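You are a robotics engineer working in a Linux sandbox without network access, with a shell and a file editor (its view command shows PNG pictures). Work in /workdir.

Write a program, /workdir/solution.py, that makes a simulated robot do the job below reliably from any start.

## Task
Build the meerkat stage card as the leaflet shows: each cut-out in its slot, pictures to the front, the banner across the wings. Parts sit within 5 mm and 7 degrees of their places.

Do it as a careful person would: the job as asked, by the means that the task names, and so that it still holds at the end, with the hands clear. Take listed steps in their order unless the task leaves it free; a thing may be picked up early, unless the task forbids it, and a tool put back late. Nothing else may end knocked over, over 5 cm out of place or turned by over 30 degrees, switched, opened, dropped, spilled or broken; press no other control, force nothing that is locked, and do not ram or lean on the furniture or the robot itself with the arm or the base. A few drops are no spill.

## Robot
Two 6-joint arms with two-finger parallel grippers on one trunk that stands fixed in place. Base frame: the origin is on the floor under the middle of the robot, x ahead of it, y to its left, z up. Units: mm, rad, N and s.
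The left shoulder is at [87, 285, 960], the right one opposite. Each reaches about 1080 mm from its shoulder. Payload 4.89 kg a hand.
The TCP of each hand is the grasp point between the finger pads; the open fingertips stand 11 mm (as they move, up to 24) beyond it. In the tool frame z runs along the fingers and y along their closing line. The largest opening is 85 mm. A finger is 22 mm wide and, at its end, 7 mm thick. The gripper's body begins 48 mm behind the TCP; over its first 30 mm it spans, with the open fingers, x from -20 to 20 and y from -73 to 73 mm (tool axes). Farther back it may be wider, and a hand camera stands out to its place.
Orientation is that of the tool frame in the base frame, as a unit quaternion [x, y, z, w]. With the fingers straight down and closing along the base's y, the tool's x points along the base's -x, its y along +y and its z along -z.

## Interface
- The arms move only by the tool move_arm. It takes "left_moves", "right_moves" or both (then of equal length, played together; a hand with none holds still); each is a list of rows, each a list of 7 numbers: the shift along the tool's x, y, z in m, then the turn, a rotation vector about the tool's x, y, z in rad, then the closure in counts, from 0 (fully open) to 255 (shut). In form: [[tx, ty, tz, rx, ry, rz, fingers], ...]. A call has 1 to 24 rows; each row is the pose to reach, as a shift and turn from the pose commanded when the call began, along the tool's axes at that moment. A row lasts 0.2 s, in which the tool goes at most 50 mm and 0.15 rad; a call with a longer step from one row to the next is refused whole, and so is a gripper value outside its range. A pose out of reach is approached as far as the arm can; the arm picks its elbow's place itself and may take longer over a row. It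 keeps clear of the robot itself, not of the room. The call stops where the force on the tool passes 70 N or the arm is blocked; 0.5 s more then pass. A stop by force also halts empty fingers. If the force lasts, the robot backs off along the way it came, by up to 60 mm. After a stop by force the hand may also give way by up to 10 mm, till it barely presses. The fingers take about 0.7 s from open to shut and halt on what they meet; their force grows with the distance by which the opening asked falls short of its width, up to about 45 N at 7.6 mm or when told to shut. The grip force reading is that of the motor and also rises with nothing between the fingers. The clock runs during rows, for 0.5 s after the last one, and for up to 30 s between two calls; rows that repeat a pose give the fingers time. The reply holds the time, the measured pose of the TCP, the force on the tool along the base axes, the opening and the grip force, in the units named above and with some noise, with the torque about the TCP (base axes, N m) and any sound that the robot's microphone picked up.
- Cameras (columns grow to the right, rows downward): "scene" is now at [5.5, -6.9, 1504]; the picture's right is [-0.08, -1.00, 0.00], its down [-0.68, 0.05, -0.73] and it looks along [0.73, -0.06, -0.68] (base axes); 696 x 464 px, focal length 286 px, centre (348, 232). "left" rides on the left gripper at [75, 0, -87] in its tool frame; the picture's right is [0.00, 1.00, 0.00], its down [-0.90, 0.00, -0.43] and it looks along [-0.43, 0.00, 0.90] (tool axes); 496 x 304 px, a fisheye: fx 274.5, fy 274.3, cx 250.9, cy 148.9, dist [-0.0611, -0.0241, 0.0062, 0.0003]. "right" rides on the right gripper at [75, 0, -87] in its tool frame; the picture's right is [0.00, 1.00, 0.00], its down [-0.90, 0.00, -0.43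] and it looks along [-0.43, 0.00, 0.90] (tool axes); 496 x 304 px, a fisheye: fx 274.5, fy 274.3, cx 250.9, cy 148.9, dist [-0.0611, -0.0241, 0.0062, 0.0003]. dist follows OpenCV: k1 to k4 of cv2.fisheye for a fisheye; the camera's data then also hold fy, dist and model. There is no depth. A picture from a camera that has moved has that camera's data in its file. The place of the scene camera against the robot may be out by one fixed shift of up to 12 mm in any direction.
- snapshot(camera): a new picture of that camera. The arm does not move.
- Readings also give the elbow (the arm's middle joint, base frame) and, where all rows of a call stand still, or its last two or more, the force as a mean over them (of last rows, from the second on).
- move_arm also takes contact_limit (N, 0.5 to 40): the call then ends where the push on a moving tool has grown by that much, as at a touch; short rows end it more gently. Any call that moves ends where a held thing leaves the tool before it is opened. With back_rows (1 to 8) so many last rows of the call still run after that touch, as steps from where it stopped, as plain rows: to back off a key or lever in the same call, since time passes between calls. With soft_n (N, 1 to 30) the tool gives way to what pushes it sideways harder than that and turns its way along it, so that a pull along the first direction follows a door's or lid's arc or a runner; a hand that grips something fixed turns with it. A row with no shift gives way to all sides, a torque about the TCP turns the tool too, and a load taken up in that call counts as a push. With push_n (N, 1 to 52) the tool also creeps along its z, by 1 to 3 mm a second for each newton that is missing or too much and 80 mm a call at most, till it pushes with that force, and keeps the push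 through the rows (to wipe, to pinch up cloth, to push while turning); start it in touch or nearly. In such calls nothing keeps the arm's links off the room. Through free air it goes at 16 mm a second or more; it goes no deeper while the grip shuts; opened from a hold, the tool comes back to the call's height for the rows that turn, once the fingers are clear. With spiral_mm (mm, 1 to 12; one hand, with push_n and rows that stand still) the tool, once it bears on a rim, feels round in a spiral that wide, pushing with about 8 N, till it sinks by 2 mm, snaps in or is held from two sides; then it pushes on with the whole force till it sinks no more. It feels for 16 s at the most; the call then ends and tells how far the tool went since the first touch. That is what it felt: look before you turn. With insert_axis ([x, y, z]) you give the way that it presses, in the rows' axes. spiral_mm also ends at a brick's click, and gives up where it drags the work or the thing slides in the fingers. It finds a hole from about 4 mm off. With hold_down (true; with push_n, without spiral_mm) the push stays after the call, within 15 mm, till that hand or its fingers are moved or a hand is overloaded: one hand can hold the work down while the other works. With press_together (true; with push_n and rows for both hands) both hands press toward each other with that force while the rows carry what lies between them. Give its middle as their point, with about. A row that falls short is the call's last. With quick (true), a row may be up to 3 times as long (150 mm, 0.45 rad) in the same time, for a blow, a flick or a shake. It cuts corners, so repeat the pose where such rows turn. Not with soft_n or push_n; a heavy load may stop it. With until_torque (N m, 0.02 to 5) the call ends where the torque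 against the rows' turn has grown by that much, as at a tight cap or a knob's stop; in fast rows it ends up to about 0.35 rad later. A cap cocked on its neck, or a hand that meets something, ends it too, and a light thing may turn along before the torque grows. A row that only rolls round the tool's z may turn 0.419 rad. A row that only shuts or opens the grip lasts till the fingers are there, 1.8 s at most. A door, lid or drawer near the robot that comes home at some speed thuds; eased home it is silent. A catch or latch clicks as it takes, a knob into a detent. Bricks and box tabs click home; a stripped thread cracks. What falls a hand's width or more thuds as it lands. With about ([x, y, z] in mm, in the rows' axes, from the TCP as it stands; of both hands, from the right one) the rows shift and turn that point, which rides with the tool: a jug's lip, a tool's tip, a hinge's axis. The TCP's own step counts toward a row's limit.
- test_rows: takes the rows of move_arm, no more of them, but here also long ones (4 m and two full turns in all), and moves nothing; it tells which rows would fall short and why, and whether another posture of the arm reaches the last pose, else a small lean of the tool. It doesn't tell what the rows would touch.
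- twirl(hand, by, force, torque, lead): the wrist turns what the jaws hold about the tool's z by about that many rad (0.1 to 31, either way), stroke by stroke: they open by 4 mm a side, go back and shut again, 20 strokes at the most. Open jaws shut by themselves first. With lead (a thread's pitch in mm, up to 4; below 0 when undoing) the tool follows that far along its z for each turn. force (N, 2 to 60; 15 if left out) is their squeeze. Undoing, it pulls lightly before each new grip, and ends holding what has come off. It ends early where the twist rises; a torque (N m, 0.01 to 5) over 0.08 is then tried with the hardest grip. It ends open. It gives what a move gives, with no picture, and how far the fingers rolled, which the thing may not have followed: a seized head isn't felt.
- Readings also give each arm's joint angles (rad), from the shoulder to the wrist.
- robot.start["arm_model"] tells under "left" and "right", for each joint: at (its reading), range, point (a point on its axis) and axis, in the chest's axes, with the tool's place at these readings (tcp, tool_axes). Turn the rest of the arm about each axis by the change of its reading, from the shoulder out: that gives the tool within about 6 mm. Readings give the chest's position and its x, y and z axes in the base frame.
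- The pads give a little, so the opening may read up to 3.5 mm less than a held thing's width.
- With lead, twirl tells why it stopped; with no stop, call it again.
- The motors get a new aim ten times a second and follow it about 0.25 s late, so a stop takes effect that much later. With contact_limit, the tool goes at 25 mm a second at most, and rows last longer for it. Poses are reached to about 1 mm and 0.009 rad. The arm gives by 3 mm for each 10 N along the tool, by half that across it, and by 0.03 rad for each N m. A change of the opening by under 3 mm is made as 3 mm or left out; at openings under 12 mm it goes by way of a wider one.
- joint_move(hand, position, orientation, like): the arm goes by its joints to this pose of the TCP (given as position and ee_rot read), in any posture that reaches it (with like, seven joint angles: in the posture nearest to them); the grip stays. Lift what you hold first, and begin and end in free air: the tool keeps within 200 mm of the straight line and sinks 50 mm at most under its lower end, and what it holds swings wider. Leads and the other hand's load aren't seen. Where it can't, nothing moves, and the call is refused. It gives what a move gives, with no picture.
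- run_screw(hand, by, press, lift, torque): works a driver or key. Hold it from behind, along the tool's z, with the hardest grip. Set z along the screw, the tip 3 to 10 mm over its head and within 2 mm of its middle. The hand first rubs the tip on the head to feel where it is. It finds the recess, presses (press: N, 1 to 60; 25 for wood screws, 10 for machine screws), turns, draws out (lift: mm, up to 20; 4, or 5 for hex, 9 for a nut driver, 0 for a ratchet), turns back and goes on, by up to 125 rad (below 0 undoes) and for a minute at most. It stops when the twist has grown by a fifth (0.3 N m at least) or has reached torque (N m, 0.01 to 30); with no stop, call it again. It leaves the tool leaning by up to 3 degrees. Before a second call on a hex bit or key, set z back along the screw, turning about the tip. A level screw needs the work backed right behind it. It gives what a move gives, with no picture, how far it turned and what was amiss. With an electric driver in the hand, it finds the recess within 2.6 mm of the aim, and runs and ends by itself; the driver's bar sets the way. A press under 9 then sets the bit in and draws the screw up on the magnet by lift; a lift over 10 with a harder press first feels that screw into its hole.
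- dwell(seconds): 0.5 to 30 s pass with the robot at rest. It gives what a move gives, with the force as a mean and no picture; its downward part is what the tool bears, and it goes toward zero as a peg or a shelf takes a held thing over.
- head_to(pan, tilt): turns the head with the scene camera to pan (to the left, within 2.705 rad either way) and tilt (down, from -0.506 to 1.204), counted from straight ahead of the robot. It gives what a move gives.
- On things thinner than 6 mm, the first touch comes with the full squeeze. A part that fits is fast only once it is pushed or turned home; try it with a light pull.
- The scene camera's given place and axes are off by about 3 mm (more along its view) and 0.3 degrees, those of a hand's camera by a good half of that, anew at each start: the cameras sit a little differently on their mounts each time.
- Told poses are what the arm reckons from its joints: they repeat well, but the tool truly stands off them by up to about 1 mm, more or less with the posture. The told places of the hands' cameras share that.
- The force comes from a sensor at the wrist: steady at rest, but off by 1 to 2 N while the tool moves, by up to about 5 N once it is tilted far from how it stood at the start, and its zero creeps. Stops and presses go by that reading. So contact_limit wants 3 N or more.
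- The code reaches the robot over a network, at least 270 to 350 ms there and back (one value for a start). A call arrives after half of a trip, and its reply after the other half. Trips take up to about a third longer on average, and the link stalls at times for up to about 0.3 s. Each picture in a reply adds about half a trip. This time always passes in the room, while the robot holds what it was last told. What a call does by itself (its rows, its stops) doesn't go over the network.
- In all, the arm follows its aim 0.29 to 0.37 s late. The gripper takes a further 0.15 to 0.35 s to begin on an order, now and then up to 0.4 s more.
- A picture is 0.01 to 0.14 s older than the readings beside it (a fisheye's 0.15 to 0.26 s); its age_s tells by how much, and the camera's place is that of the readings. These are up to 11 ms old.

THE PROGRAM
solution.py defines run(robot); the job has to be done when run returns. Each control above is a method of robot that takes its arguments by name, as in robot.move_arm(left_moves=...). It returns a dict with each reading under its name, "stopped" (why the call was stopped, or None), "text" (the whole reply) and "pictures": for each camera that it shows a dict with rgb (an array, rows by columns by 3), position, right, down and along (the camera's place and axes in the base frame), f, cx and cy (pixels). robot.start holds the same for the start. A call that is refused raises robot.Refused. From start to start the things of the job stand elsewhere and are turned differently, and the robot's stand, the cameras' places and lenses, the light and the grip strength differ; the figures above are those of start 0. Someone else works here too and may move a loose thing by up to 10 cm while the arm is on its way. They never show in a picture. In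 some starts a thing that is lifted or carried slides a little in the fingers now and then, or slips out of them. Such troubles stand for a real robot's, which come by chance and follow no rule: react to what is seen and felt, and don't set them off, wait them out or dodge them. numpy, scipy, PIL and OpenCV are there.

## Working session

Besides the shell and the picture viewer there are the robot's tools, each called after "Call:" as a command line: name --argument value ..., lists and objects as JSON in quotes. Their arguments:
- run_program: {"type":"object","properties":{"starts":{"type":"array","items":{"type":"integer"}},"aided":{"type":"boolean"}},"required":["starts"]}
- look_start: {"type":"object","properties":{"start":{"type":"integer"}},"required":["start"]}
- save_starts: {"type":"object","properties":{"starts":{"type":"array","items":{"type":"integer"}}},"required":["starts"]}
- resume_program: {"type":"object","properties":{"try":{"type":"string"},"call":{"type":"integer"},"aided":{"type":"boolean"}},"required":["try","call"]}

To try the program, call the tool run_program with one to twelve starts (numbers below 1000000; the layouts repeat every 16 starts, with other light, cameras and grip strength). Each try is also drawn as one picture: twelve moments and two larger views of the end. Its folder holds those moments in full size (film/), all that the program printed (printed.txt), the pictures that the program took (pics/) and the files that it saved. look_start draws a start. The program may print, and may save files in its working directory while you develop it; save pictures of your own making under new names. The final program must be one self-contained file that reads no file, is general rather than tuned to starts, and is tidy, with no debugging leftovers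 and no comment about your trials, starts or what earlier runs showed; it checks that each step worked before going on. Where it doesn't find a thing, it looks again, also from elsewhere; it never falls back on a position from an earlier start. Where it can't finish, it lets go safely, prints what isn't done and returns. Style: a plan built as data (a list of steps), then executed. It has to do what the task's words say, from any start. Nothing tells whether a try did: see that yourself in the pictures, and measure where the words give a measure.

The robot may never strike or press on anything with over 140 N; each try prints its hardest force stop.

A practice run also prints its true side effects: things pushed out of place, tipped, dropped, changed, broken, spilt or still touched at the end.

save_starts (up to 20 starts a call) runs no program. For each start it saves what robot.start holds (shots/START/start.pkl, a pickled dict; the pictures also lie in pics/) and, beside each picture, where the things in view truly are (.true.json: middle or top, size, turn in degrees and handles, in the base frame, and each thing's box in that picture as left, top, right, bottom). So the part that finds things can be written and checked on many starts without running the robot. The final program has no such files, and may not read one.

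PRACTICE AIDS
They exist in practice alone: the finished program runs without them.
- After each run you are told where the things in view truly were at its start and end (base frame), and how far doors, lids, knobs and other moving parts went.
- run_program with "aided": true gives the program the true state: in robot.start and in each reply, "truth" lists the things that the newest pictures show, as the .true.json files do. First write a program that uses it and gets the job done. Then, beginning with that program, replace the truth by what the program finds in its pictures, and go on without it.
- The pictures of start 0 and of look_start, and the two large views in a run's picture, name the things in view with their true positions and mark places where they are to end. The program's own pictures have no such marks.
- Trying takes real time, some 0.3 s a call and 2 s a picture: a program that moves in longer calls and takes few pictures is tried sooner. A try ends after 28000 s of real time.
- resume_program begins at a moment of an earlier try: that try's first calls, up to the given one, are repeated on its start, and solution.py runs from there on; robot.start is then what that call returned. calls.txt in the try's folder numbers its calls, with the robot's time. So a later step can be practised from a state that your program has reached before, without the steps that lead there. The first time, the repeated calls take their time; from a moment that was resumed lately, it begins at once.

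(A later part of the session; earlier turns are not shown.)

```bash
cd /workdir; ls; ls src dev; wc -l src/*.py; cat src/a_kit.py
```

```text
dev
pics
runs
shots
solution.py
src
start0
dev:
build.py
cal0.pkl
cal1.py
cam.py
drops.pkl
dry.py
ed.py
ld.py
lib0.py
lib1.py
mk.py
plan0.py
res.py
shapes0.py
snap.py
t1.py
t2.py
t3.py
t4.py
t5.py
t6.py
t7.py
t8.py
t9.py
trace.py
x_drop.py
x_guard.py

src:
a_kit.py
b_card.py
c_view.py
d_arm.py
e_stage.py
f_job.py
z_dev.py
  181 src/a_kit.py
  251 src/b_card.py
  297 src/c_view.py
  113 src/d_arm.py
  185 src/e_stage.py
  286 src/f_job.py
   35 src/z_dev.py
 1348 total
"""Builds the meerkat stage card.

The plinth, the racks and the cut-outs are found by matching their outlines in
the pictures.  A plan of steps in the leaflet's order is then made and carried
out.  One hand carries a cut-out and sees it edge-on over its slot, the other
looks at its face; the last fraction of a millimetre is found by feel.

Units are mm, rad and N.  Poses are 4 x 4 matrices.  A flat thing's own frame
has u to the right, v up its face and n out of its face; a cut-out's origin is
in the middle of its shoulders, the plinth's and a rack's in the middle of the top.
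"""
from dataclasses import dataclass
from functools import cached_property
from itertools import product

import cv2
import numpy as np
from scipy.ndimage import gaussian_filter1d
from scipy.spatial.transform import Rotation


# ------------------------------------------------------------------ the kit

def mirrored(half):
    return [(-u, v) for u, v in half] + [(u, v) for u, v in half[::-1] if u]


@dataclass
class Shape:
    tab: float              # width of the tab
    tint: tuple             # log(red / green), log(blue / green), against the plinth's top
    figure: list            # outline of the coloured figure, clockwise
    margin: float = 0.0     # white card around the figure
    plain: bool = False     # its cut edges have about the colour of its face
    two_faced: bool = False  # its back looks like its face


THICKNESS = 3.0
TAB_DEPTH = 14.0
WING_NOTCH = 16.0
SHAPES = {
    "sky": Shape(90, (-0.30, 0.36), mirrored([(95, 0), (95, 106), (93, 110), (89, 112)])),
    "sun": Shape(16, (0.13, -0.78), mirrored([
        (13, 0), (13, 7), (6, 7), (6, 52), (13, 55), (19, 61), (22.3, 68.5), (23, 75), (21.5, 82),
        (17, 89.5), (11, 94), (4, 96.7)])),
    "high dune": Shape(44, (0.34, -0.43), [
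        (-45, 0), (-45, 40), (-40, 45), (-32, 49.5), (-22, 52), (-12, 50.5), (-2, 46), (10, 39),
        (22, 30), (34, 22.5), (45, 17.5), (45, 0)]),
    "low dune": Shape(38, (0.30, 0.08), [
        (-45, 0), (-45, 15.5), (-30, 21.5), (-15, 30), (0, 37), (10, 40), (22, 41.3), (34, 39),
        (45, 33), (45, 0)]),
    "tree": Shape(22, (-0.40, -0.33), [
        (-2, -1), (-1.5, 15), (-2, 30), (-5, 42), (-10, 54), (-16, 62), (-31, 62.3), (-33.5, 64.5),
        (-32, 69), (-22, 76), (-10, 80.5), (2, 81.7), (14, 80), (25, 74.5), (32, 68), (33.5, 64.5),
        (31, 62.3), (17, 62), (10, 52), (5, 40), (3, 30), (3.5, 15), (2, -1)], 2.5),
    "termite mound": Shape(26, (0.61, -0.08), [
        (-20.5, 0), (-21.3, 13), (-19, 20), (-12, 27.5), (-8.5, 33), (-7.7, 40), (-7.5, 52),
        (-5, 57.5), (0, 60), (3, 58.5), (4, 54), (4, 42), (6, 39.8), (12, 41), (14.5, 40),
        (15.5, 34), (14.5, 12), (15.5, 7.5), (21, 7), (21, 0)]),
    "trotting meerkat": Shape(30, (0.18, -0.19), [
        (-11.5, 3), (-8, 7), (-7.5, 12), (-11, 18), (-18, 22), (-20.5, 25.5), (-19, 27.5),
        (-10, 29.7), (-5, 28), (-3, 24), (8, 25), (13, 24), (16.5, 29), (17.5, 38), (15.5, 46.5),
        (17.5, 48.5), (20.3, 44), (20.3, 32), (19, 24), (16.5, 18), (17.5, 4), (11, 3), (12, 8),
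        (9, 12.5), (-2, 12.5), (-4, 7), (-8, 3)], 2.5),
    "standing meerkat": Shape(24, (0.18, -0.19), [
        (-19, 3), (-19, 8), (-16.5, 16), (-14, 26), (-13, 38), (-10, 50), (-6, 58), (-6, 64),
        (-7.5, 69), (-5, 73.5), (0, 75), (7, 72), (12, 71.5), (13, 68.5), (10, 65.5), (5, 63.5),
        (6, 55), (11, 49), (13.5, 43), (11, 40.5), (8, 42), (7, 30), (3.5, 23), (9, 19), (16, 15),
        (18.7, 9), (17, 3.5), (12, 2), (0, 3.7), (-14, 2.3)], 2.5),
    "meerkat pup": Shape(19, (0.18, -0.19), [
        (-14.3, 3), (-13, 8), (-8.5, 12.5), (-7.5, 20), (-6, 28), (-11, 34), (-10.5, 37), (-3, 37),
        (3, 35), (5.3, 30.5), (4.5, 26), (6.5, 13), (12, 8), (14, 3.5), (12, 2.5), (0, 3.3)], 2.5),
    "grass": Shape(28, (-0.17, -0.30), mirrored([
        (21, 0), (21, 7), (18, 13.5), (13.5, 18.5), (7, 20), (0, 22)])),
    "boulder": Shape(20, (-0.02, 0.13), mirrored([
        (18.5, 0), (18.2, 7), (15.5, 13), (11, 18), (5.5, 21), (0, 21.7)]), plain=True),
    "aloe": Shape(14, (-0.49, 0.10), mirrored([
        (15, 0), (15, 10), (18, 13), (18, 16.5), (15, 19), (11.5, 20), (12, 26), (9, 28), (4, 28),
        (2.5, 32), (0, 33)])),
    "wing": Shape(30, (0.22, 0.71), mirrored([
        (21, 0), (16, 104), (12, 120), (5, 120), (2, 116), (2, 104)]), plain=True, two_faced=True),
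    "banner": Shape(0, (-0.02, 0.11), mirrored([
        (105.5, -14), (107.5, -9), (107.5, 0), (112.5, 0), (112.5, -9), (114.5, -14), (124, -14),
        (124, 24)]), plain=True),
}

# The leaflet, in its order: the shape, its place on the plinth (u, v, height) and its turn.
LEAFLET = [
    ("sky", (0, 78, 0), 0), ("sun", (48, 50, 0), 0),
    ("high dune", (-48, 22, 0), 0), ("low dune", (48, 22, 0), 0),
    ("termite mound", (68, -6, 0), 0), ("tree", (-58, -6, 0), 0),
    ("trotting meerkat", (-56, -34, 0), 0), ("meerkat pup", (46, -34, 0), 0),
    ("standing meerkat", (0, -34, 0), 0),
    ("boulder", (-24, -64, 0), 0), ("aloe", (22, -64, 0), 0),
    ("grass", (-70, -64, 0), 0), ("grass", (70, -64, 0), 0),
    ("wing", (-110, -64, 0), np.pi / 2), ("wing", (110, -64, 0), -np.pi / 2),
    ("banner", (0, -64, 104), 0),
]
PLINTH_SIZE = (250, 190)
SLOT_BORDER = 3.0           # the printed frame of a slot stands out this far at its ends
RACK_SIZES = [(232, 272), (272, 165)]
BOARD_HEIGHT = 18.0
RACK_TINT = (0.10, -0.12)
PLINTH_TINT = (0.09, -0.21)
BACK_TINT = (-0.01, 0.07)    # of bare card


# ----------------------------------------------------------------- geometry

UP = np.array([0.0, 0.0, 1.0])
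NOTHING = np.zeros((0, 3))


def unit(vectors):
    return vectors / np.linalg.norm(vectors, axis=-1, keepdims=True)


def turn(vector):
    return Rotation.from_rotvec(vector).as_matrix()


def turn_of(matrix):
    return Rotation.from_matrix(matrix[:3, :3]).as_rotvec()


def pose(position=(0, 0, 0), axes=np.eye(3)):
    result = np.eye(4)
    result[:3, :3], result[:3, 3] = axes, position
    return result


def shift(u=0.0, v=0.0, n=0.0, angle=0.0):
    """A shift along a frame's axes with a turn about the third."""
    return pose((u, v, n), turn((0, 0, angle)))


def small_move(x):
    """Three shifts in mm and three turns in mrad, as a pose."""
    return pose(x[:3], turn(np.asarray(x[3:6]) / 1000))


TURNED_OVER = pose(axes=turn((0, np.pi, 0)))


def inverse(frame):
    return pose(-frame[:3, :3].T @ frame[:3, 3], frame[:3, :3].T)


def apply(frame, points):
    return np.asarray(points, float) @ frame[:3, :3].T + frame[:3, 3]


def lifted(frame, height):
    return pose(height * UP) @ frame


def upright(u, v, height=0.0, angle=0.0):
    """A card standing on a level top, in the frame of that top."""
    return shift(u, v, height, angle) @ pose(axes=turn((np.pi / 2, 0, 0)))


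def flat(points, n=0.0):
    return np.column_stack([points, np.broadcast_to(n, len(points))])


def rectangle(width, height, u=0.0, v=0.0):
    return [(u + a * width / 2, v + b * height / 2) for a, b in ((-1, -1), (-1, 1), (1, 1), (1, -1))]


def edge_points(polygon, spacing, closed=True, inset=0.0):
    """Points along a clockwise outline, with their outward normals."""
    corners = np.array(polygon, float)
    points, normals = [], []
    for a, b in list(zip(corners, np.roll(corners, -1, 0)))[:None if closed else -1]:
        length = np.linalg.norm(b - a)
        along = (b - a) / length
        count = max(1, round((length - 2 * inset) / spacing))
        for k in range(count):
            points.append(a + along * (inset + (length - 2 * inset) * (k + 0.5) / count))
            normals.append((-along[1], along[0]))
    return np.array(points), np.array(normals)
```

```bash
cd /workdir; cat src/b_card.py
```

```text
# ----------------------------------------------------------------- patterns

@dataclass
class Pattern:
    """What a flat thing looks like, in its own frame."""
    points: np.ndarray      # on its edges
    normals: np.ndarray     # outward, at these points
    inner: np.ndarray       # points that have its tint
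    tint: tuple
    front: float = 0.0      # how far its face lies before its origin
    rim: np.ndarray = False  # the points where a cut edge in view adds to the outline
    dark: np.ndarray = False  # the points that lie on a dark line instead of an edge

    def seen_from(self, eye):
        """The edges in space; where a cut edge shows, the outline is that of the far face."""
        far = self.rim & (((eye[:2] - self.points) * self.normals).sum(1) > 0)
        return flat(self.points, np.where(far, -1, 1) * np.sign(eye[2]) * self.front)


def board_pattern(size, tint, slots=()):
    """A board's outline, with the middle lines of its slots and the ends of their printed frames."""
    edges, lines = [edge_points(rectangle(*size), 6, inset=2)], []
    for length, place in slots:
        def stroke(*ends):
            return edge_points(apply(place, flat(ends))[:, :2], 3, closed=False, inset=2)

        end = length / 2 + SLOT_BORDER
        edges += [stroke((-end, -5), (-end, 5)), stroke((end, 5), (end, -5))]
        lines.append(stroke((-length / 2, 0), (length / 2, 0)))
    points, normals = map(np.vstack, zip(*edges, *lines))
    inner, _ = edge_points(rectangle(size[0] - 14, size[1] - 14), 20)
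    return Pattern(points, normals, inner, tint, dark=np.arange(len(points)) >= sum(len(p) for p, _ in edges))


def plinth_pattern(empty):
    """The plinth with these entries of the leaflet still to be filled."""
    return board_pattern(PLINTH_SIZE, (0, 0), [(SHAPES[name].tab, shift(*place, angle))
                                               for name, place, angle in empty if SHAPES[name].tab])


BARE_PLINTH = board_pattern(PLINTH_SIZE, (0, 0))
PLINTH = plinth_pattern(LEAFLET)
RACKS = [board_pattern(size, RACK_TINT) for size in RACK_SIZES]


class Card:
    """What follows from a cut-out's shape: its area, its patterns and its grips."""
    CORNER = np.array([-130.0, -20.0])      # of the area's image, which has 2 pixels a mm

    def __init__(self, shape):
        self.shape = shape
        figure = np.array(shape.figure, float)
        self.area = coloured = self._filled(figure)
        if shape.margin:
            foot = max(shape.tab / 2 + 4, np.abs(figure[figure[:, 1] < 10, 0]).max() + shape.margin)
            self.area = cv2.dilate(coloured, cv2.getStructuringElement(cv2.MORPH_ELLIPSE, (11, 11)))
            self.area[:40] = 0
            self.area |= self._filled(rectangle(2 * foot, 7, 0, 3.5))
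        inner = self._cells(cv2.erode(coloured, np.ones((7, 7), np.uint8)), 2)
        inner = inner[inner[:, 1] > 3]
        inner = inner[::max(1, len(inner) // 40)]
        points, normals = edge_points(figure, max(1.5, cv2.arcLength(np.float32(figure), True) / 130))
        rim = np.full(len(points), shape.plain)

        def pattern(keep):
            return Pattern(points[keep], normals[keep], inner, shape.tint, THICKNESS / 2, rim[keep])

        self.standing = pattern(points[:, 1] > -0.1)
        if shape.tab:
            self.area = self.area | self._filled(rectangle(shape.tab, TAB_DEPTH, 0, -TAB_DEPTH / 2))
            corners = rectangle(shape.tab, TAB_DEPTH, 0, -TAB_DEPTH / 2)
            for k, spacing in ((0, 0.6), (2, 0.6), (3, 2.0)):
                side = edge_points([corners[k], corners[(k + 1) % 4]], spacing, closed=False, inset=2)
                points, normals = np.vstack([points, side[0]]), np.vstack([normals, side[1]])
                rim = np.append(rim, np.ones(len(side[0]), bool))
        self.whole = pattern((np.abs(points[:, 1]) > 0.1) | (np.abs(points[:, 0]) > shape.tab / 2 + 1))
        self.cells = self._cells(self.area, 2)
        contour = cv2.findContours(self.area, cv2.RETR_EXTERNAL, cv2.CHAIN_APPROX_NONE)[0][0][:, 0]
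        self.contour = contour / 2 + self.CORNER
        corners = cv2.approxPolyDP(np.float32(self.contour[::-1]), 0.6, True)[:, 0]
        points, normals = edge_points(corners, max(1.5, cv2.arcLength(corners, True) / 130))
        self.outline = Pattern(points, normals, inner, shape.tint if shape.two_faced else BACK_TINT,
                               THICKNESS / 2, True)
        self.cloud = flat(np.vstack([self._cells(self.area, 5), self.contour[::6]]))
        self.low, self.high = self.contour.min(0), self.contour.max(0)
        self.box = (flat([(self.low + self.high) / 2]), flat([(self.high - self.low) / 2], THICKNESS / 2))

    def _filled(self, polygon):
        image = np.zeros((300, 520), np.uint8)
        return cv2.fillPoly(image, [np.int32(np.round((np.array(polygon) - self.CORNER) * 2))], 1)

    def _cells(self, image, spacing):
        rows, columns = np.nonzero(image[::2 * spacing, ::2 * spacing])
        return np.column_stack([columns, rows]) * spacing + self.CORNER

    @cached_property
    def grips(self):
        """Ways to take it by its faces, the best first: (merit, tool pose in the card's frame)."""
        found = []
        for lean in np.radians(np.arange(-70, 71, 10)):
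            back, side = np.array([-np.sin(lean), np.cos(lean)]), np.array([np.cos(lean), np.sin(lean)])
            across, height = self.cells @ side, self.cells @ back
            for middle in np.arange(across.min() + 3, across.max() - 3, max(3, np.ptp(across) / 21)):
                strip = np.sort(height[np.abs(across - middle) <= PAD_WIDTH / 2])[::-1]
                for area in (130, 200, 300, 450):
                    if len(strip) <= area // 4:
                        break
                    tip = strip[area // 4]
                    if strip[0] - tip > 30 or height[np.abs(across - middle) < 45].max() - tip > 70:
                        break
                    tips = middle * side + tip * back
                    lever = abs((tips + 6 * back)[0])
                    merit = 2 * np.log(area / 300) - 1.5 * abs(lean) - lever / 25
                    for camera_side in (1, -1) if abs(lean) < 0.3 else (np.sign(lean),):
                        x, z = np.append(camera_side * side, 0), np.append(-back, 0)
                        axes = np.column_stack([x, np.cross(z, x), z])
                        found.append((merit, pose(np.append(tips + tip_depth(THICKNESS) * back, 0), axes)))
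        return sorted(found, key=lambda entry: -entry[0])


CARDS = {name: Card(shape) for name, shape in SHAPES.items()}


# ------------------------------------------------------- the hand and the arm

WIDE, NARROW, SHUT = 85.0, 13.0, 0.0        # openings: to look, to go round a card, to hold it
PAD_WIDTH = 22.0
CAMERA = pose((75, 0, -87), turn((0, -np.radians(25.5), 0)) @ turn((0, 0, np.pi / 2)))
FINGERS_DOWN = np.diag([-1.0, 1.0, -1.0])


def tip_depth(gap):
    """How far the fingertips stand beyond the TCP: they swing on links."""
    return np.sqrt(57.5 ** 2 - (gap / 2 - 5.5) ** 2) - 33.2


def hand_boxes(gap):
    """The hand as boxes in the tool frame: their middles and half sizes."""
    pad, tip = gap / 2, tip_depth(gap)
    swing = np.radians(39 - 46 * gap / WIDE)
    crank = np.array([30.6 + 31.7 * np.cos(swing), -83.5 + 31.7 * np.sin(swing)])
    knuckle, hinge = np.array([pad + 25.5, tip - 51]), np.array([pad + 7.5, tip - 44.5])
    half = [((0, pad + 3.7, tip - 4), (11, 3.7, 4)), ((0, pad + 6.3, tip - 24), (11, 6.3, 17))]
    for a, b, width, thickness in ((hinge, knuckle, 13, 4.5), (knuckle, crank, 13, 4.5),
                                   (hinge, (13, -77), 19.5, 6), (crank, (30, -84), 14, 6)):
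        half += [((0, *point), (width, thickness, 5)) for point in np.linspace(a, b, 5)]
    boxes = half + [((x, -y, z), size) for (x, y, z), size in half]
    boxes += [((0, 0, -80), (19, 43, 15)), ((0, 0, -122), (39, 43, 34)), ((0, 0, -230), (58, 58, 76)),
              ((-42, 0, -104), (15, 18, 20)), ((66, 0, -98), (30, 20, 22))]
    return tuple(np.array(column, float) for column in zip(*boxes))


def hand_cloud(tool, gap):
    """Points all over the hand, in the frame in which the tool pose is given."""
    points = []
    for middle, half in zip(*hand_boxes(gap)):
        count = np.ceil(2 * half / (6 if half.min() < 18 else 18)).astype(int) + 1
        grid = np.stack(np.meshgrid(*[np.linspace(-1, 1, n) for n in count]), -1).reshape(-1, 3)
        points.append(middle + half * grid[np.abs(grid).max(1) == 1])
    return apply(tool, np.vstack(points))


def clearance(frame, boxes, points, floor=-np.inf):
    """The least distance of boxes, given in a frame, from the points and from a level floor."""
    middles, halves = boxes
    least = min(40, (apply(frame, middles)[:, 2] - halves @ np.abs(frame[2, :3])).min() - floor)
    local = apply(inverse(frame), points)
    local = local[((local > (middles - halves).min(0) - least) & (local < (middles + halves).max(0) + least)).all(1)]
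    if not len(local):
        return least
    squares = sum(np.maximum(np.abs(local[:, k, None] - middles[:, k]) - halves[:, k], 0) ** 2 for k in range(3))
    return min(least, np.sqrt(squares.min()))


def attitude(tool):
    """A tool's lean from straight down (a level rotation vector) and its roll."""
    axis = np.cross(UP, -tool[:3, 2])
    lean = axis / np.sinc(np.arccos(np.clip(-tool[2, 2], -1, 1)) / np.pi)
    rest = turn(-lean) @ tool[:3, :3] @ FINGERS_DOWN
    return np.array([lean[0], lean[1], np.arctan2(rest[1, 0], rest[0, 0])])


def line(start, goal, stride):
    """Tool poses from start (left out) to goal; the roll never passes half a turn."""
    a, b = attitude(start), attitude(goal)
    way = goal[:3, 3] - start[:3, 3]
    count = int(np.ceil(max(np.linalg.norm(way) / stride,
                            (np.linalg.norm((b - a)[:2]) + abs(b[2] - a[2])) / 0.13, 1)))
    poses = []
    for share in np.arange(1, count + 1) / count:
        x, y, roll = a + share * (b - a)
        poses.append(pose(start[:3, 3] + share * way, turn((x, y, 0)) @ turn((0, 0, roll)) @ FINGERS_DOWN))
    return poses


def looking_at(target, heading, elevation, distance):
    """The tool pose from which the hand's camera looks at a point."""
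    along = turn((0, 0, np.radians(heading))) @ turn((0, np.radians(elevation), 0))
    camera = pose(target - distance * along[:, 0], along[:, [1, 2, 0]])
    return camera @ inverse(CAMERA)


class Linkage:
    """Where an arm's joints are for a tool pose, by the arm's model."""

    def __init__(self, start, side):
        model = start["arm_model"][side]
        point, across = np.array(model["point"]), np.array(model["axis"][1])
        fingers = np.array(model["tool_axes"][2])
        wrist = point[6] + fingers * ((point[5] - point[6]) @ fingers)
        self.base = point[0] + start["chest position"]
        self.offset = (wrist - point[0]) @ across
        self.upper, self.fore = (np.linalg.norm(np.cross(point[b] - point[a], across)) for a, b in ((1, 3), (3, 4)))
        self.inset = (wrist - point[4]) @ across
        self.knuckle = np.linalg.norm(wrist - point[5])
        self.hand = np.linalg.norm(model["tcp"] - wrist)

    def _wrist(self, tool):
        """The wrist's two crossings of axes, from the shoulder, and the elbow's axis; None near a singularity."""
        wrist = tool[:3, 3] - self.hand * tool[:3, 2] - self.base
        if np.hypot(*wrist[:2]) < 1.5 * abs(self.offset) or abs(attitude(tool)[2]) > np.radians(130):
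            return None
        heading = np.arctan2(wrist[1], wrist[0]) - np.arcsin(self.offset / np.hypot(*wrist[:2]))
        across = np.array([-np.sin(heading), np.cos(heading), 0.0])
        knuckle = np.cross(tool[:3, 2], across)
        if np.linalg.norm(knuckle) < 0.3:
            return None
        return wrist, wrist - self.knuckle * knuckle / np.linalg.norm(knuckle), across

    def reach(self, tool):
        """How far the pose lies within the arm's reach."""
        if self._wrist(tool) is None:
            return -np.inf
        _, knuckle, across = self._wrist(tool)
        return self.upper + self.fore - np.linalg.norm(knuckle - self.offset * across)

    def spine(self, tool):
        """Points along the middles of the links and the joints' housings, from the hand's root to the elbow."""
        if self._wrist(tool) is None:
            return apply(tool, [(0, 0, -self.hand)])
        wrist, knuckle, across = self._wrist(tool)
        end = knuckle - self.offset * across
        span = np.linalg.norm(end)
        rise = np.arccos(np.clip((span ** 2 + self.upper ** 2 - self.fore ** 2) / (2 * span * self.upper), -1, 1))
        elbow = turn(-rise * across) @ end * self.upper / span + (self.offset - self.inset) * across
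        cuff = knuckle - self.inset * across
        links = [(wrist + 100 * tool[:3, 2], wrist - 40 * tool[:3, 2]), (wrist, 1.5 * knuckle - 0.5 * wrist),
                 (knuckle, 1.3 * cuff - 0.3 * knuckle), (cuff, elbow)]
        return self.base + np.vstack([np.linspace(a, b, 10) for a, b in links])
```

```bash
cd /workdir; cat src/c_view.py
```

```text
# ------------------------------------------------------------------- vision

def tint_of(colours):
    return np.log((colours[..., ::2] + 8) / (colours[..., 1:2] + 8))


class View:
    """A picture, the place of its camera and the things that may block the sight."""

    def __init__(self, picture, mount=np.eye(4), white=(0, 0), blockers=NOTHING):
        axes = np.column_stack([picture[name] for name in ("right", "down", "along")])
        self.frame = pose(picture["position"], Rotation.from_matrix(axes).as_matrix()) @ mount
        self.focal = np.array([picture["f"], picture.get("fy", picture["f"])])
        self.centre = np.array([picture["cx"], picture["cy"]])
        self.fisheye = picture.get("dist")
        self.image = np.float32(picture["rgb"])
        self.white, self.blockers = np.array(white), blockers

    def project(self, points):
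        """The pixels of points that are given in the camera's frame."""
        side = np.hypot(points[..., 0], points[..., 1]) + 1e-9
        angle = np.minimum(np.arctan2(side, points[..., 2]), 1.3)
        if self.fisheye is None:
            radius = np.tan(angle)
        else:
            radius = angle * np.polyval([*self.fisheye[::-1], 1], angle ** 2)
        return points[..., :2] * (radius / side)[..., None] * self.focal + self.centre

    def pixels(self, points):
        return self.project(apply(inverse(self.frame), points))

    def shows(self, pixels, border=2):
        size = np.array(self.image.shape[1::-1]) - 1
        inside = ((pixels > border) & (pixels < size - border)).all(-1)
        if self.fisheye is not None:
            inside &= np.linalg.norm(pixels - self.centre, axis=-1) < 0.49 * size[0] - border
        return inside

    def colours(self, pixels):
        return cv2.remap(self.image, np.float32(pixels), None, cv2.INTER_CUBIC).clip(0, None)

    def free_range(self, known):
        """For each pixel, how far the sight reaches before it meets one of the known points."""
        ranges = np.float32(5000 * self.shows(np.dstack(np.indices(self.image.shape[:2])[::-1])))
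        points = np.vstack([known, self.blockers])
        spots = zip(np.linalg.norm(points - self.frame[:3, 3], axis=1), np.int32(np.round(self.pixels(points))).tolist())
        for span, pixel in sorted(spots, reverse=True):
            cv2.circle(ranges, pixel, round(min(3.5 * self.focal[0] / span, 30)), span, -1)
        return ranges


def edges_in(colours):
    """Squared, a slope tells an edge's direction whichever side is the brighter."""
    slope = cv2.Sobel(colours, -1, 1, 0) + 1j * cv2.Sobel(colours, -1, 0, 1)
    return (slope ** 2).sum(2) / ((np.abs(slope) ** 2).sum(2) + 60 ** 2)


def likeness(tints, tint):
    return np.exp(-((tints - np.float32(tint)) ** 2).sum(-1) / (2 * 0.2 ** 2))


def hidden(eye, points, blockers):
    """Which points have a blocker in the line of sight."""
    distance = np.linalg.norm(points - eye, axis=1)
    others = np.float32(blockers - eye)
    along = others @ np.float32((points - eye) / distance[:, None]).T
    aside = (others ** 2).sum(1)[:, None] - along ** 2
    return ((aside < 4.5 ** 2) & (along > 25) & (along < distance - 1)).any(0)


@dataclass
class Match:
    frame: np.ndarray
    score: float


class Sweep:
    """Pictures drawn onto parallel planes of a frame, to slide patterns over them."""

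    def __init__(self, views, frame, low, high, spacing, depths=(0.0,)):
        self.frame, self.low, self.spacing, self.depths = frame, np.array(low), spacing, depths
        grid = np.stack(np.meshgrid(*[np.arange(a, b, spacing) for a, b in zip(low, high)]), -1)
        self.edges = np.zeros((len(depths), *grid.shape[:2]), np.complex64)
        self.tints = np.zeros((*self.edges.shape, 2), np.float32)
        for k, depth in enumerate(depths):
            points = apply(frame, np.dstack([grid, np.full(grid.shape[:2], depth)]))
            count = np.full(grid.shape[:2], 1e-6, np.float32)
            for view in views:
                pixels = view.pixels(points)
                shown, colours = view.shows(pixels), view.colours(pixels)
                self.edges[k] += shown * edges_in(colours)
                self.tints[k] += shown[..., None] * (tint_of(colours) - view.white)
                count += shown
            self.edges[k] /= np.maximum(count, 0.6 * len(views))
            self.tints[k] /= count[..., None]

    def forget(self, pattern, frame):
        """Wipes out a thing that has been found, so that its like can be found too."""
        u, _, depth = apply(inverse(self.frame), frame[:3, 3])
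        columns = self.low[0] + self.spacing * np.arange(self.edges.shape[2])
        near = np.ix_(np.abs(self.depths - depth) < 14, np.arange(self.edges.shape[1]),
                      np.abs(columns - u) < np.abs(pattern.points[:, 0]).max() + 3)
        self.edges[near], self.tints[near] = 0, np.inf

    def best(self, pattern, angles=(0.0,), rows=None, tint_weight=0.5):
        """The best place of the pattern; rows bounds its v."""
        alike = likeness(self.tints, pattern.tint)
        best = Match(self.frame, -np.inf)
        for angle in angles:
            spin = np.exp(1j * angle)
            cells = [np.round((group @ (1, 1j)) * spin / self.spacing) for group in (pattern.points, pattern.inner)]
            cells = [np.column_stack([group.real, group.imag]).astype(int) for group in cells]
            first = -np.vstack(cells).min(0)
            last = self.edges.shape[:0:-1] - np.vstack(cells).max(0)
            if rows is not None:
                bounds = np.round((np.array(rows) - self.low[1]) / self.spacing).astype(int)
                first[1], last[1] = max(first[1], bounds[0]), min(last[1], bounds[1] + 1)
            if (last <= first).any():
                continue

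            def under(volume, cell):
                return volume[:, first[1] + cell[1]:last[1] + cell[1], first[0] + cell[0]:last[0] + cell[0]]

            ways = np.complex64(np.conj((pattern.normals @ (1, 1j)) * spin) ** 2)
            score = sum((under(self.edges, cell) * way).real for cell, way in zip(cells[0], ways)) / len(ways)
            if tint_weight:
                score += tint_weight * (sum(under(alike, cell) for cell in cells[1]) / len(cells[1]) - 0.5)
            k, row, column = np.unravel_index(score.argmax(), score.shape)
            if score.max() > best.score:
                u, v = self.low + (first + (column, row)) * self.spacing
                best = Match(self.frame @ shift(u, v, self.depths[k] - pattern.front, angle), score.max())
        return best


def search_near(views, pattern, frame, window, angles, spacing=1.5, depths=(0.0,), tint_weight=0.5):
    """Slides and turns a pattern in its plane, by up to window from a guessed frame."""
    spun = np.concatenate([(pattern.points @ (1, 1j)) * np.exp(1j * angle) for angle in angles])
    low = np.array([spun.real.min(), spun.imag.min()]) - window
    high = np.array([spun.real.max(), spun.imag.max()]) + window
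    sweep = Sweep(views, frame, low, high, spacing, np.add(depths, pattern.front))
    return sweep.best(pattern, angles, tint_weight=tint_weight)


class Space:
    """The unexplained edges and tints of several views, gathered in a box, to find a card in any pose."""
    SPACING = 2.0
    TRIES = 200000

    def __init__(self, views, card, low, high, known, ground):
        self.card, self.low = card, np.array(low)
        self.eyes = np.array([view.frame[:3, 3] for view in views])
        axes = [np.arange(a, b, self.SPACING, np.float32) for a, b in zip(low, high)]
        grid = np.stack(np.meshgrid(*axes, indexing="ij"), -1)
        self.size, self.points = grid.shape[:3], grid.reshape(-1, 3)
        self.edges = np.zeros((len(self.points), 3, 3), np.float32)     # d @ edges @ d: support for a tangent d
        self.tints = np.zeros((len(self.points), len(views), 2), np.float32)    # likeness to the back, the face
        seen = np.zeros(len(self.points), np.float32)
        for k, view in enumerate(views):
            edges, tints = edges_in(view.image), tint_of(view.image) - view.white
            maps = np.dstack([edges.real, edges.imag, likeness(tints, card.outline.tint), likeness(tints, card.whole.tint)])
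            pixels = np.float32(view.pixels(self.points)).reshape(self.size[0], -1, 2)
            spare = (cv2.remap(view.free_range(known), pixels, None, cv2.INTER_NEAREST).ravel()
                     - np.linalg.norm(self.points - self.eyes[k], axis=1))
            weight = 0.6 * (spare > 2) + 0.4 * (spare > 1000)
            values = cv2.remap(cv2.GaussianBlur(np.float32(maps), None, 1.0), pixels, None, cv2.INTER_LINEAR)
            values = values.reshape(-1, 4) * weight[:, None]
            self.tints[:, k], edges = values[:, 2:], values[:, 0] - 1j * values[:, 1]
            active = np.abs(edges) > 0.03
            rays = unit(self.points[active] - self.eyes[k])
            right = unit(np.cross(view.frame[:3, 1], rays))
            across = np.complex64((right + 1j * np.cross(rays, right)) * np.sqrt(edges[active, None]))
            self.edges[active] -= (across[:, :, None] * across[:, None]).real
            seen += weight
        self.edges /= (0.6 * seen + 0.4 * len(views))[:, None, None]
        self.edges[self.points[:, 2] < ground(self.points) - 2] = -0.4 * np.eye(3)

    def _at(self, volume, points):
        cells = np.moveaxis(np.rint((points - self.low) / self.SPACING).astype(int), -1, 0)
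        return volume[np.ravel_multi_index(cells, self.size, mode="clip")]

    def support(self, turns, places, thinning=1):
        """How well each of these frames of the card agrees with the views."""
        outline, spun = self.card.outline, turns.transpose(0, 2, 1)
        points, normals = flat(outline.points[::thinning]), flat(outline.normals[::thinning])
        tangents = np.float32(np.cross(UP, normals) @ spun)
        edges = np.einsum("npi,npij,npj->n", tangents, self._at(self.edges, points @ spun + places[:, None]), tangents)
        inner, around = (self._at(self.tints, group @ spun + places[:, None]).mean(1)
                         for group in (flat(outline.inner[::thinning]), (points + 6 * normals)[::3]))
        facing = np.einsum("nvi,ni->nv", unit(self.eyes - places[:, None]), turns[:, :, 2])
        tints = np.where(facing > 0, *(inner - 0.8 * around).transpose(2, 0, 1)[::-1])
        return edges / len(points) + 0.4 * (np.abs(facing) * tints).mean(1)

    def guesses(self):
        """Lays the card against strong edges at random, and shakes the best tries into place."""
        random = np.random.default_rng(0)
        points, normals = flat(self.card.outline.points), flat(self.card.outline.normals)
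        tinted = self.tints.max(2).mean(1)
        strong = np.argsort(-((self.edges ** 2).sum((1, 2)) * (self.edges.trace(0, 1, 2) > -0.1) * tinted))[:20000]
        strengths, directions = np.linalg.eigh(self.edges[strong])
        weights = np.float64(strengths[:, 2].clip(1e-3)) ** 3
        seeds = random.choice(len(strong), self.TRIES, p=weights / weights.sum())
        own = random.choice(len(points), self.TRIES)
        along = directions[seeds, :, 2] * random.choice((-1, 1), (self.TRIES, 1))
        face = unit(np.cross(along, random.normal(size=along.shape)))
        turns = (along[:, :, None] * np.cross(UP, normals)[own, None] + face[:, :, None] * UP
                 + np.cross(along, face)[:, :, None] * normals[own, None])
        places = self.points[strong[seeds]] - np.einsum("nij,nj->ni", turns, points[own])
        scores = np.hstack([self.support(*batch, 4) for batch in zip(np.split(turns, 40), np.split(places, 40))])
        middle = points.mean(0)
        radius = np.linalg.norm(points - middle, axis=1).mean()
        for count, size in zip(np.geomspace(2000, 16, 40).astype(int), np.geomspace(3, 0.4, 40)):
            order = np.argsort(-scores)
            kinds = np.round(np.hstack([(places + turns @ middle) / 12, 1.5 * turns[:, :, 1], 1.5 * turns[:, :, 2]]))
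            best = order[np.sort(np.unique(kinds[order[:4000]], axis=0, return_index=True)[1])[:count]].repeat(8)
            noise = random.normal(0, size, (len(best), 6)) * (np.arange(len(best)) % 8 > 0)[:, None]
            middles = places[best] + turns[best] @ middle + 0.7 * noise[:, 3:]
            turns = turn(noise[:, :3] / radius) @ turns[best]
            places = middles - turns @ middle
            scores = self.support(turns, places, 2)
            best = scores.reshape(-1, 8).argmax(1) + np.arange(0, len(scores), 8)
            turns, places, scores = turns[best], places[best], scores[best]
        return [pose(place, axes) @ flip for place, axes in zip(places, turns) for flip in (np.eye(4), TURNED_OVER)]


def degrees(limit, step):
    return np.radians(np.arange(-limit, limit + step / 2, step))


class Marks:
    """Where a view has the edges of a pattern, looked for within some pixels of a guess."""

    def __init__(self, view, camera, pattern, frame, reach, blockers):
        self.view = view
        points = pattern.seen_from(apply(inverse(frame), camera[:3, 3]))
        local = inverse(camera) @ frame
        pixels = view.project(apply(local, points))
        shown = view.shows(pixels, reach + 3)
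        shown[shown] = ~hidden(camera[:3, 3], apply(frame, points[shown]), np.vstack([view.blockers, blockers]))
        self.points, self.normals, pixels = points[shown], flat(pattern.normals[shown]), pixels[shown]
        along = view.project(apply(local, self.points + np.cross(UP, self.normals))) - pixels
        self.across = along[:, ::-1] * (1, -1) / np.linalg.norm(along, axis=1, keepdims=True)
        self.pixels, self.found = pixels, np.zeros(len(pixels), bool)
        if len(pixels):
            steps = np.arange(-reach - 2, reach + 2.01, 0.5)
            profile = view.colours(pixels[:, None] + steps[:, None] * self.across[:, None])
            slope = np.linalg.norm(gaussian_filter1d(profile, 1.2, axis=1, order=1, mode="nearest"), axis=2)
            valley = gaussian_filter1d(profile.sum(2), 3, axis=1, order=2, mode="nearest")
            slope = np.where(np.broadcast_to(pattern.dark, shown.shape)[shown, None], valley, slope)
            before, here, after = slope[:, 3:-5], slope[:, 4:-4], slope[:, 5:-3]
            peaks = here * (here >= before) * (here > after) * np.exp(-0.5 * (steps[4:-4] / reach) ** 2)
            at = np.arange(len(pixels)), peaks.argmax(1)
            self.found = peaks[at] > 2
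            fraction = (before[at] - after[at]) / np.minimum(before[at] - 2 * here[at] + after[at], -1e-6)
            self.pixels = pixels + (steps[4:-4][at[1]] + 0.25 * fraction.clip(-1, 1))[:, None] * self.across

    def misfit(self, local, growth):
        pixels = self.view.project(apply(local, self.points + growth * self.normals))
        return ((pixels - self.pixels) * self.across).sum(1)[self.found]


def fit(views, pattern, frame, spread, reaches=(4, 2.5, 1.5), mount_spread=np.zeros(6), blockers=NOTHING):
    """Draws a pattern onto the edges in the views.

    spread tells how far the frame may be off (mm and mrad), mount_spread the
    same of the camera.  Returns the match, scored by the share of the edges in
    sight that agree with it, and the camera's correction.
    """
    scale = np.concatenate([spread, mount_spread, [0.4]])
    free = np.flatnonzero(scale)
    x = np.zeros(13)

    def misfit(x):
        thing, mount = frame @ small_move(x[:6]), small_move(x[6:12])
        return np.concatenate([m.misfit(inverse(m.view.frame @ mount) @ thing, x[12]) for m in marks])

    for reach in reaches:
        marks = [Marks(view, view.frame @ small_move(x[6:12]), pattern, frame @ small_move(x[:6]), reach, blockers)
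                 for view in views]
        errors = misfit(x)
        slopes = np.column_stack([misfit(x + 0.01 * step) - errors for step in np.diag(scale)[free]]) / 0.01
        for _ in range(4):
            weighted = slopes.T / (1 + (3 * errors / reach) ** 2)
            x[free] -= scale[free] * np.linalg.solve(weighted @ slopes + np.eye(len(free)),
                                                     weighted @ errors + x[free] / scale[free])
            errors = misfit(x)
    in_sight = np.vstack([m.normals[:, :2] for m in marks]) ** 2
    agreeing = in_sight[np.concatenate([m.found for m in marks])][np.abs(errors) < 1]
    overall = len(agreeing) / max(len(in_sight), 0.12 * len(pattern.points))
    each_way = (agreeing.sum(0) + 5 * overall) / (in_sight.sum(0) + 5)
    return Match(frame @ small_move(x[:6]), min(overall, *each_way)), small_move(x[6:12])


def levelled(frame, height=None):
    """A board's frame laid level."""
    return shift(*frame[:2, 3], frame[2, 3] if height is None else height, np.arctan2(frame[1, 0], frame[0, 0]))
```

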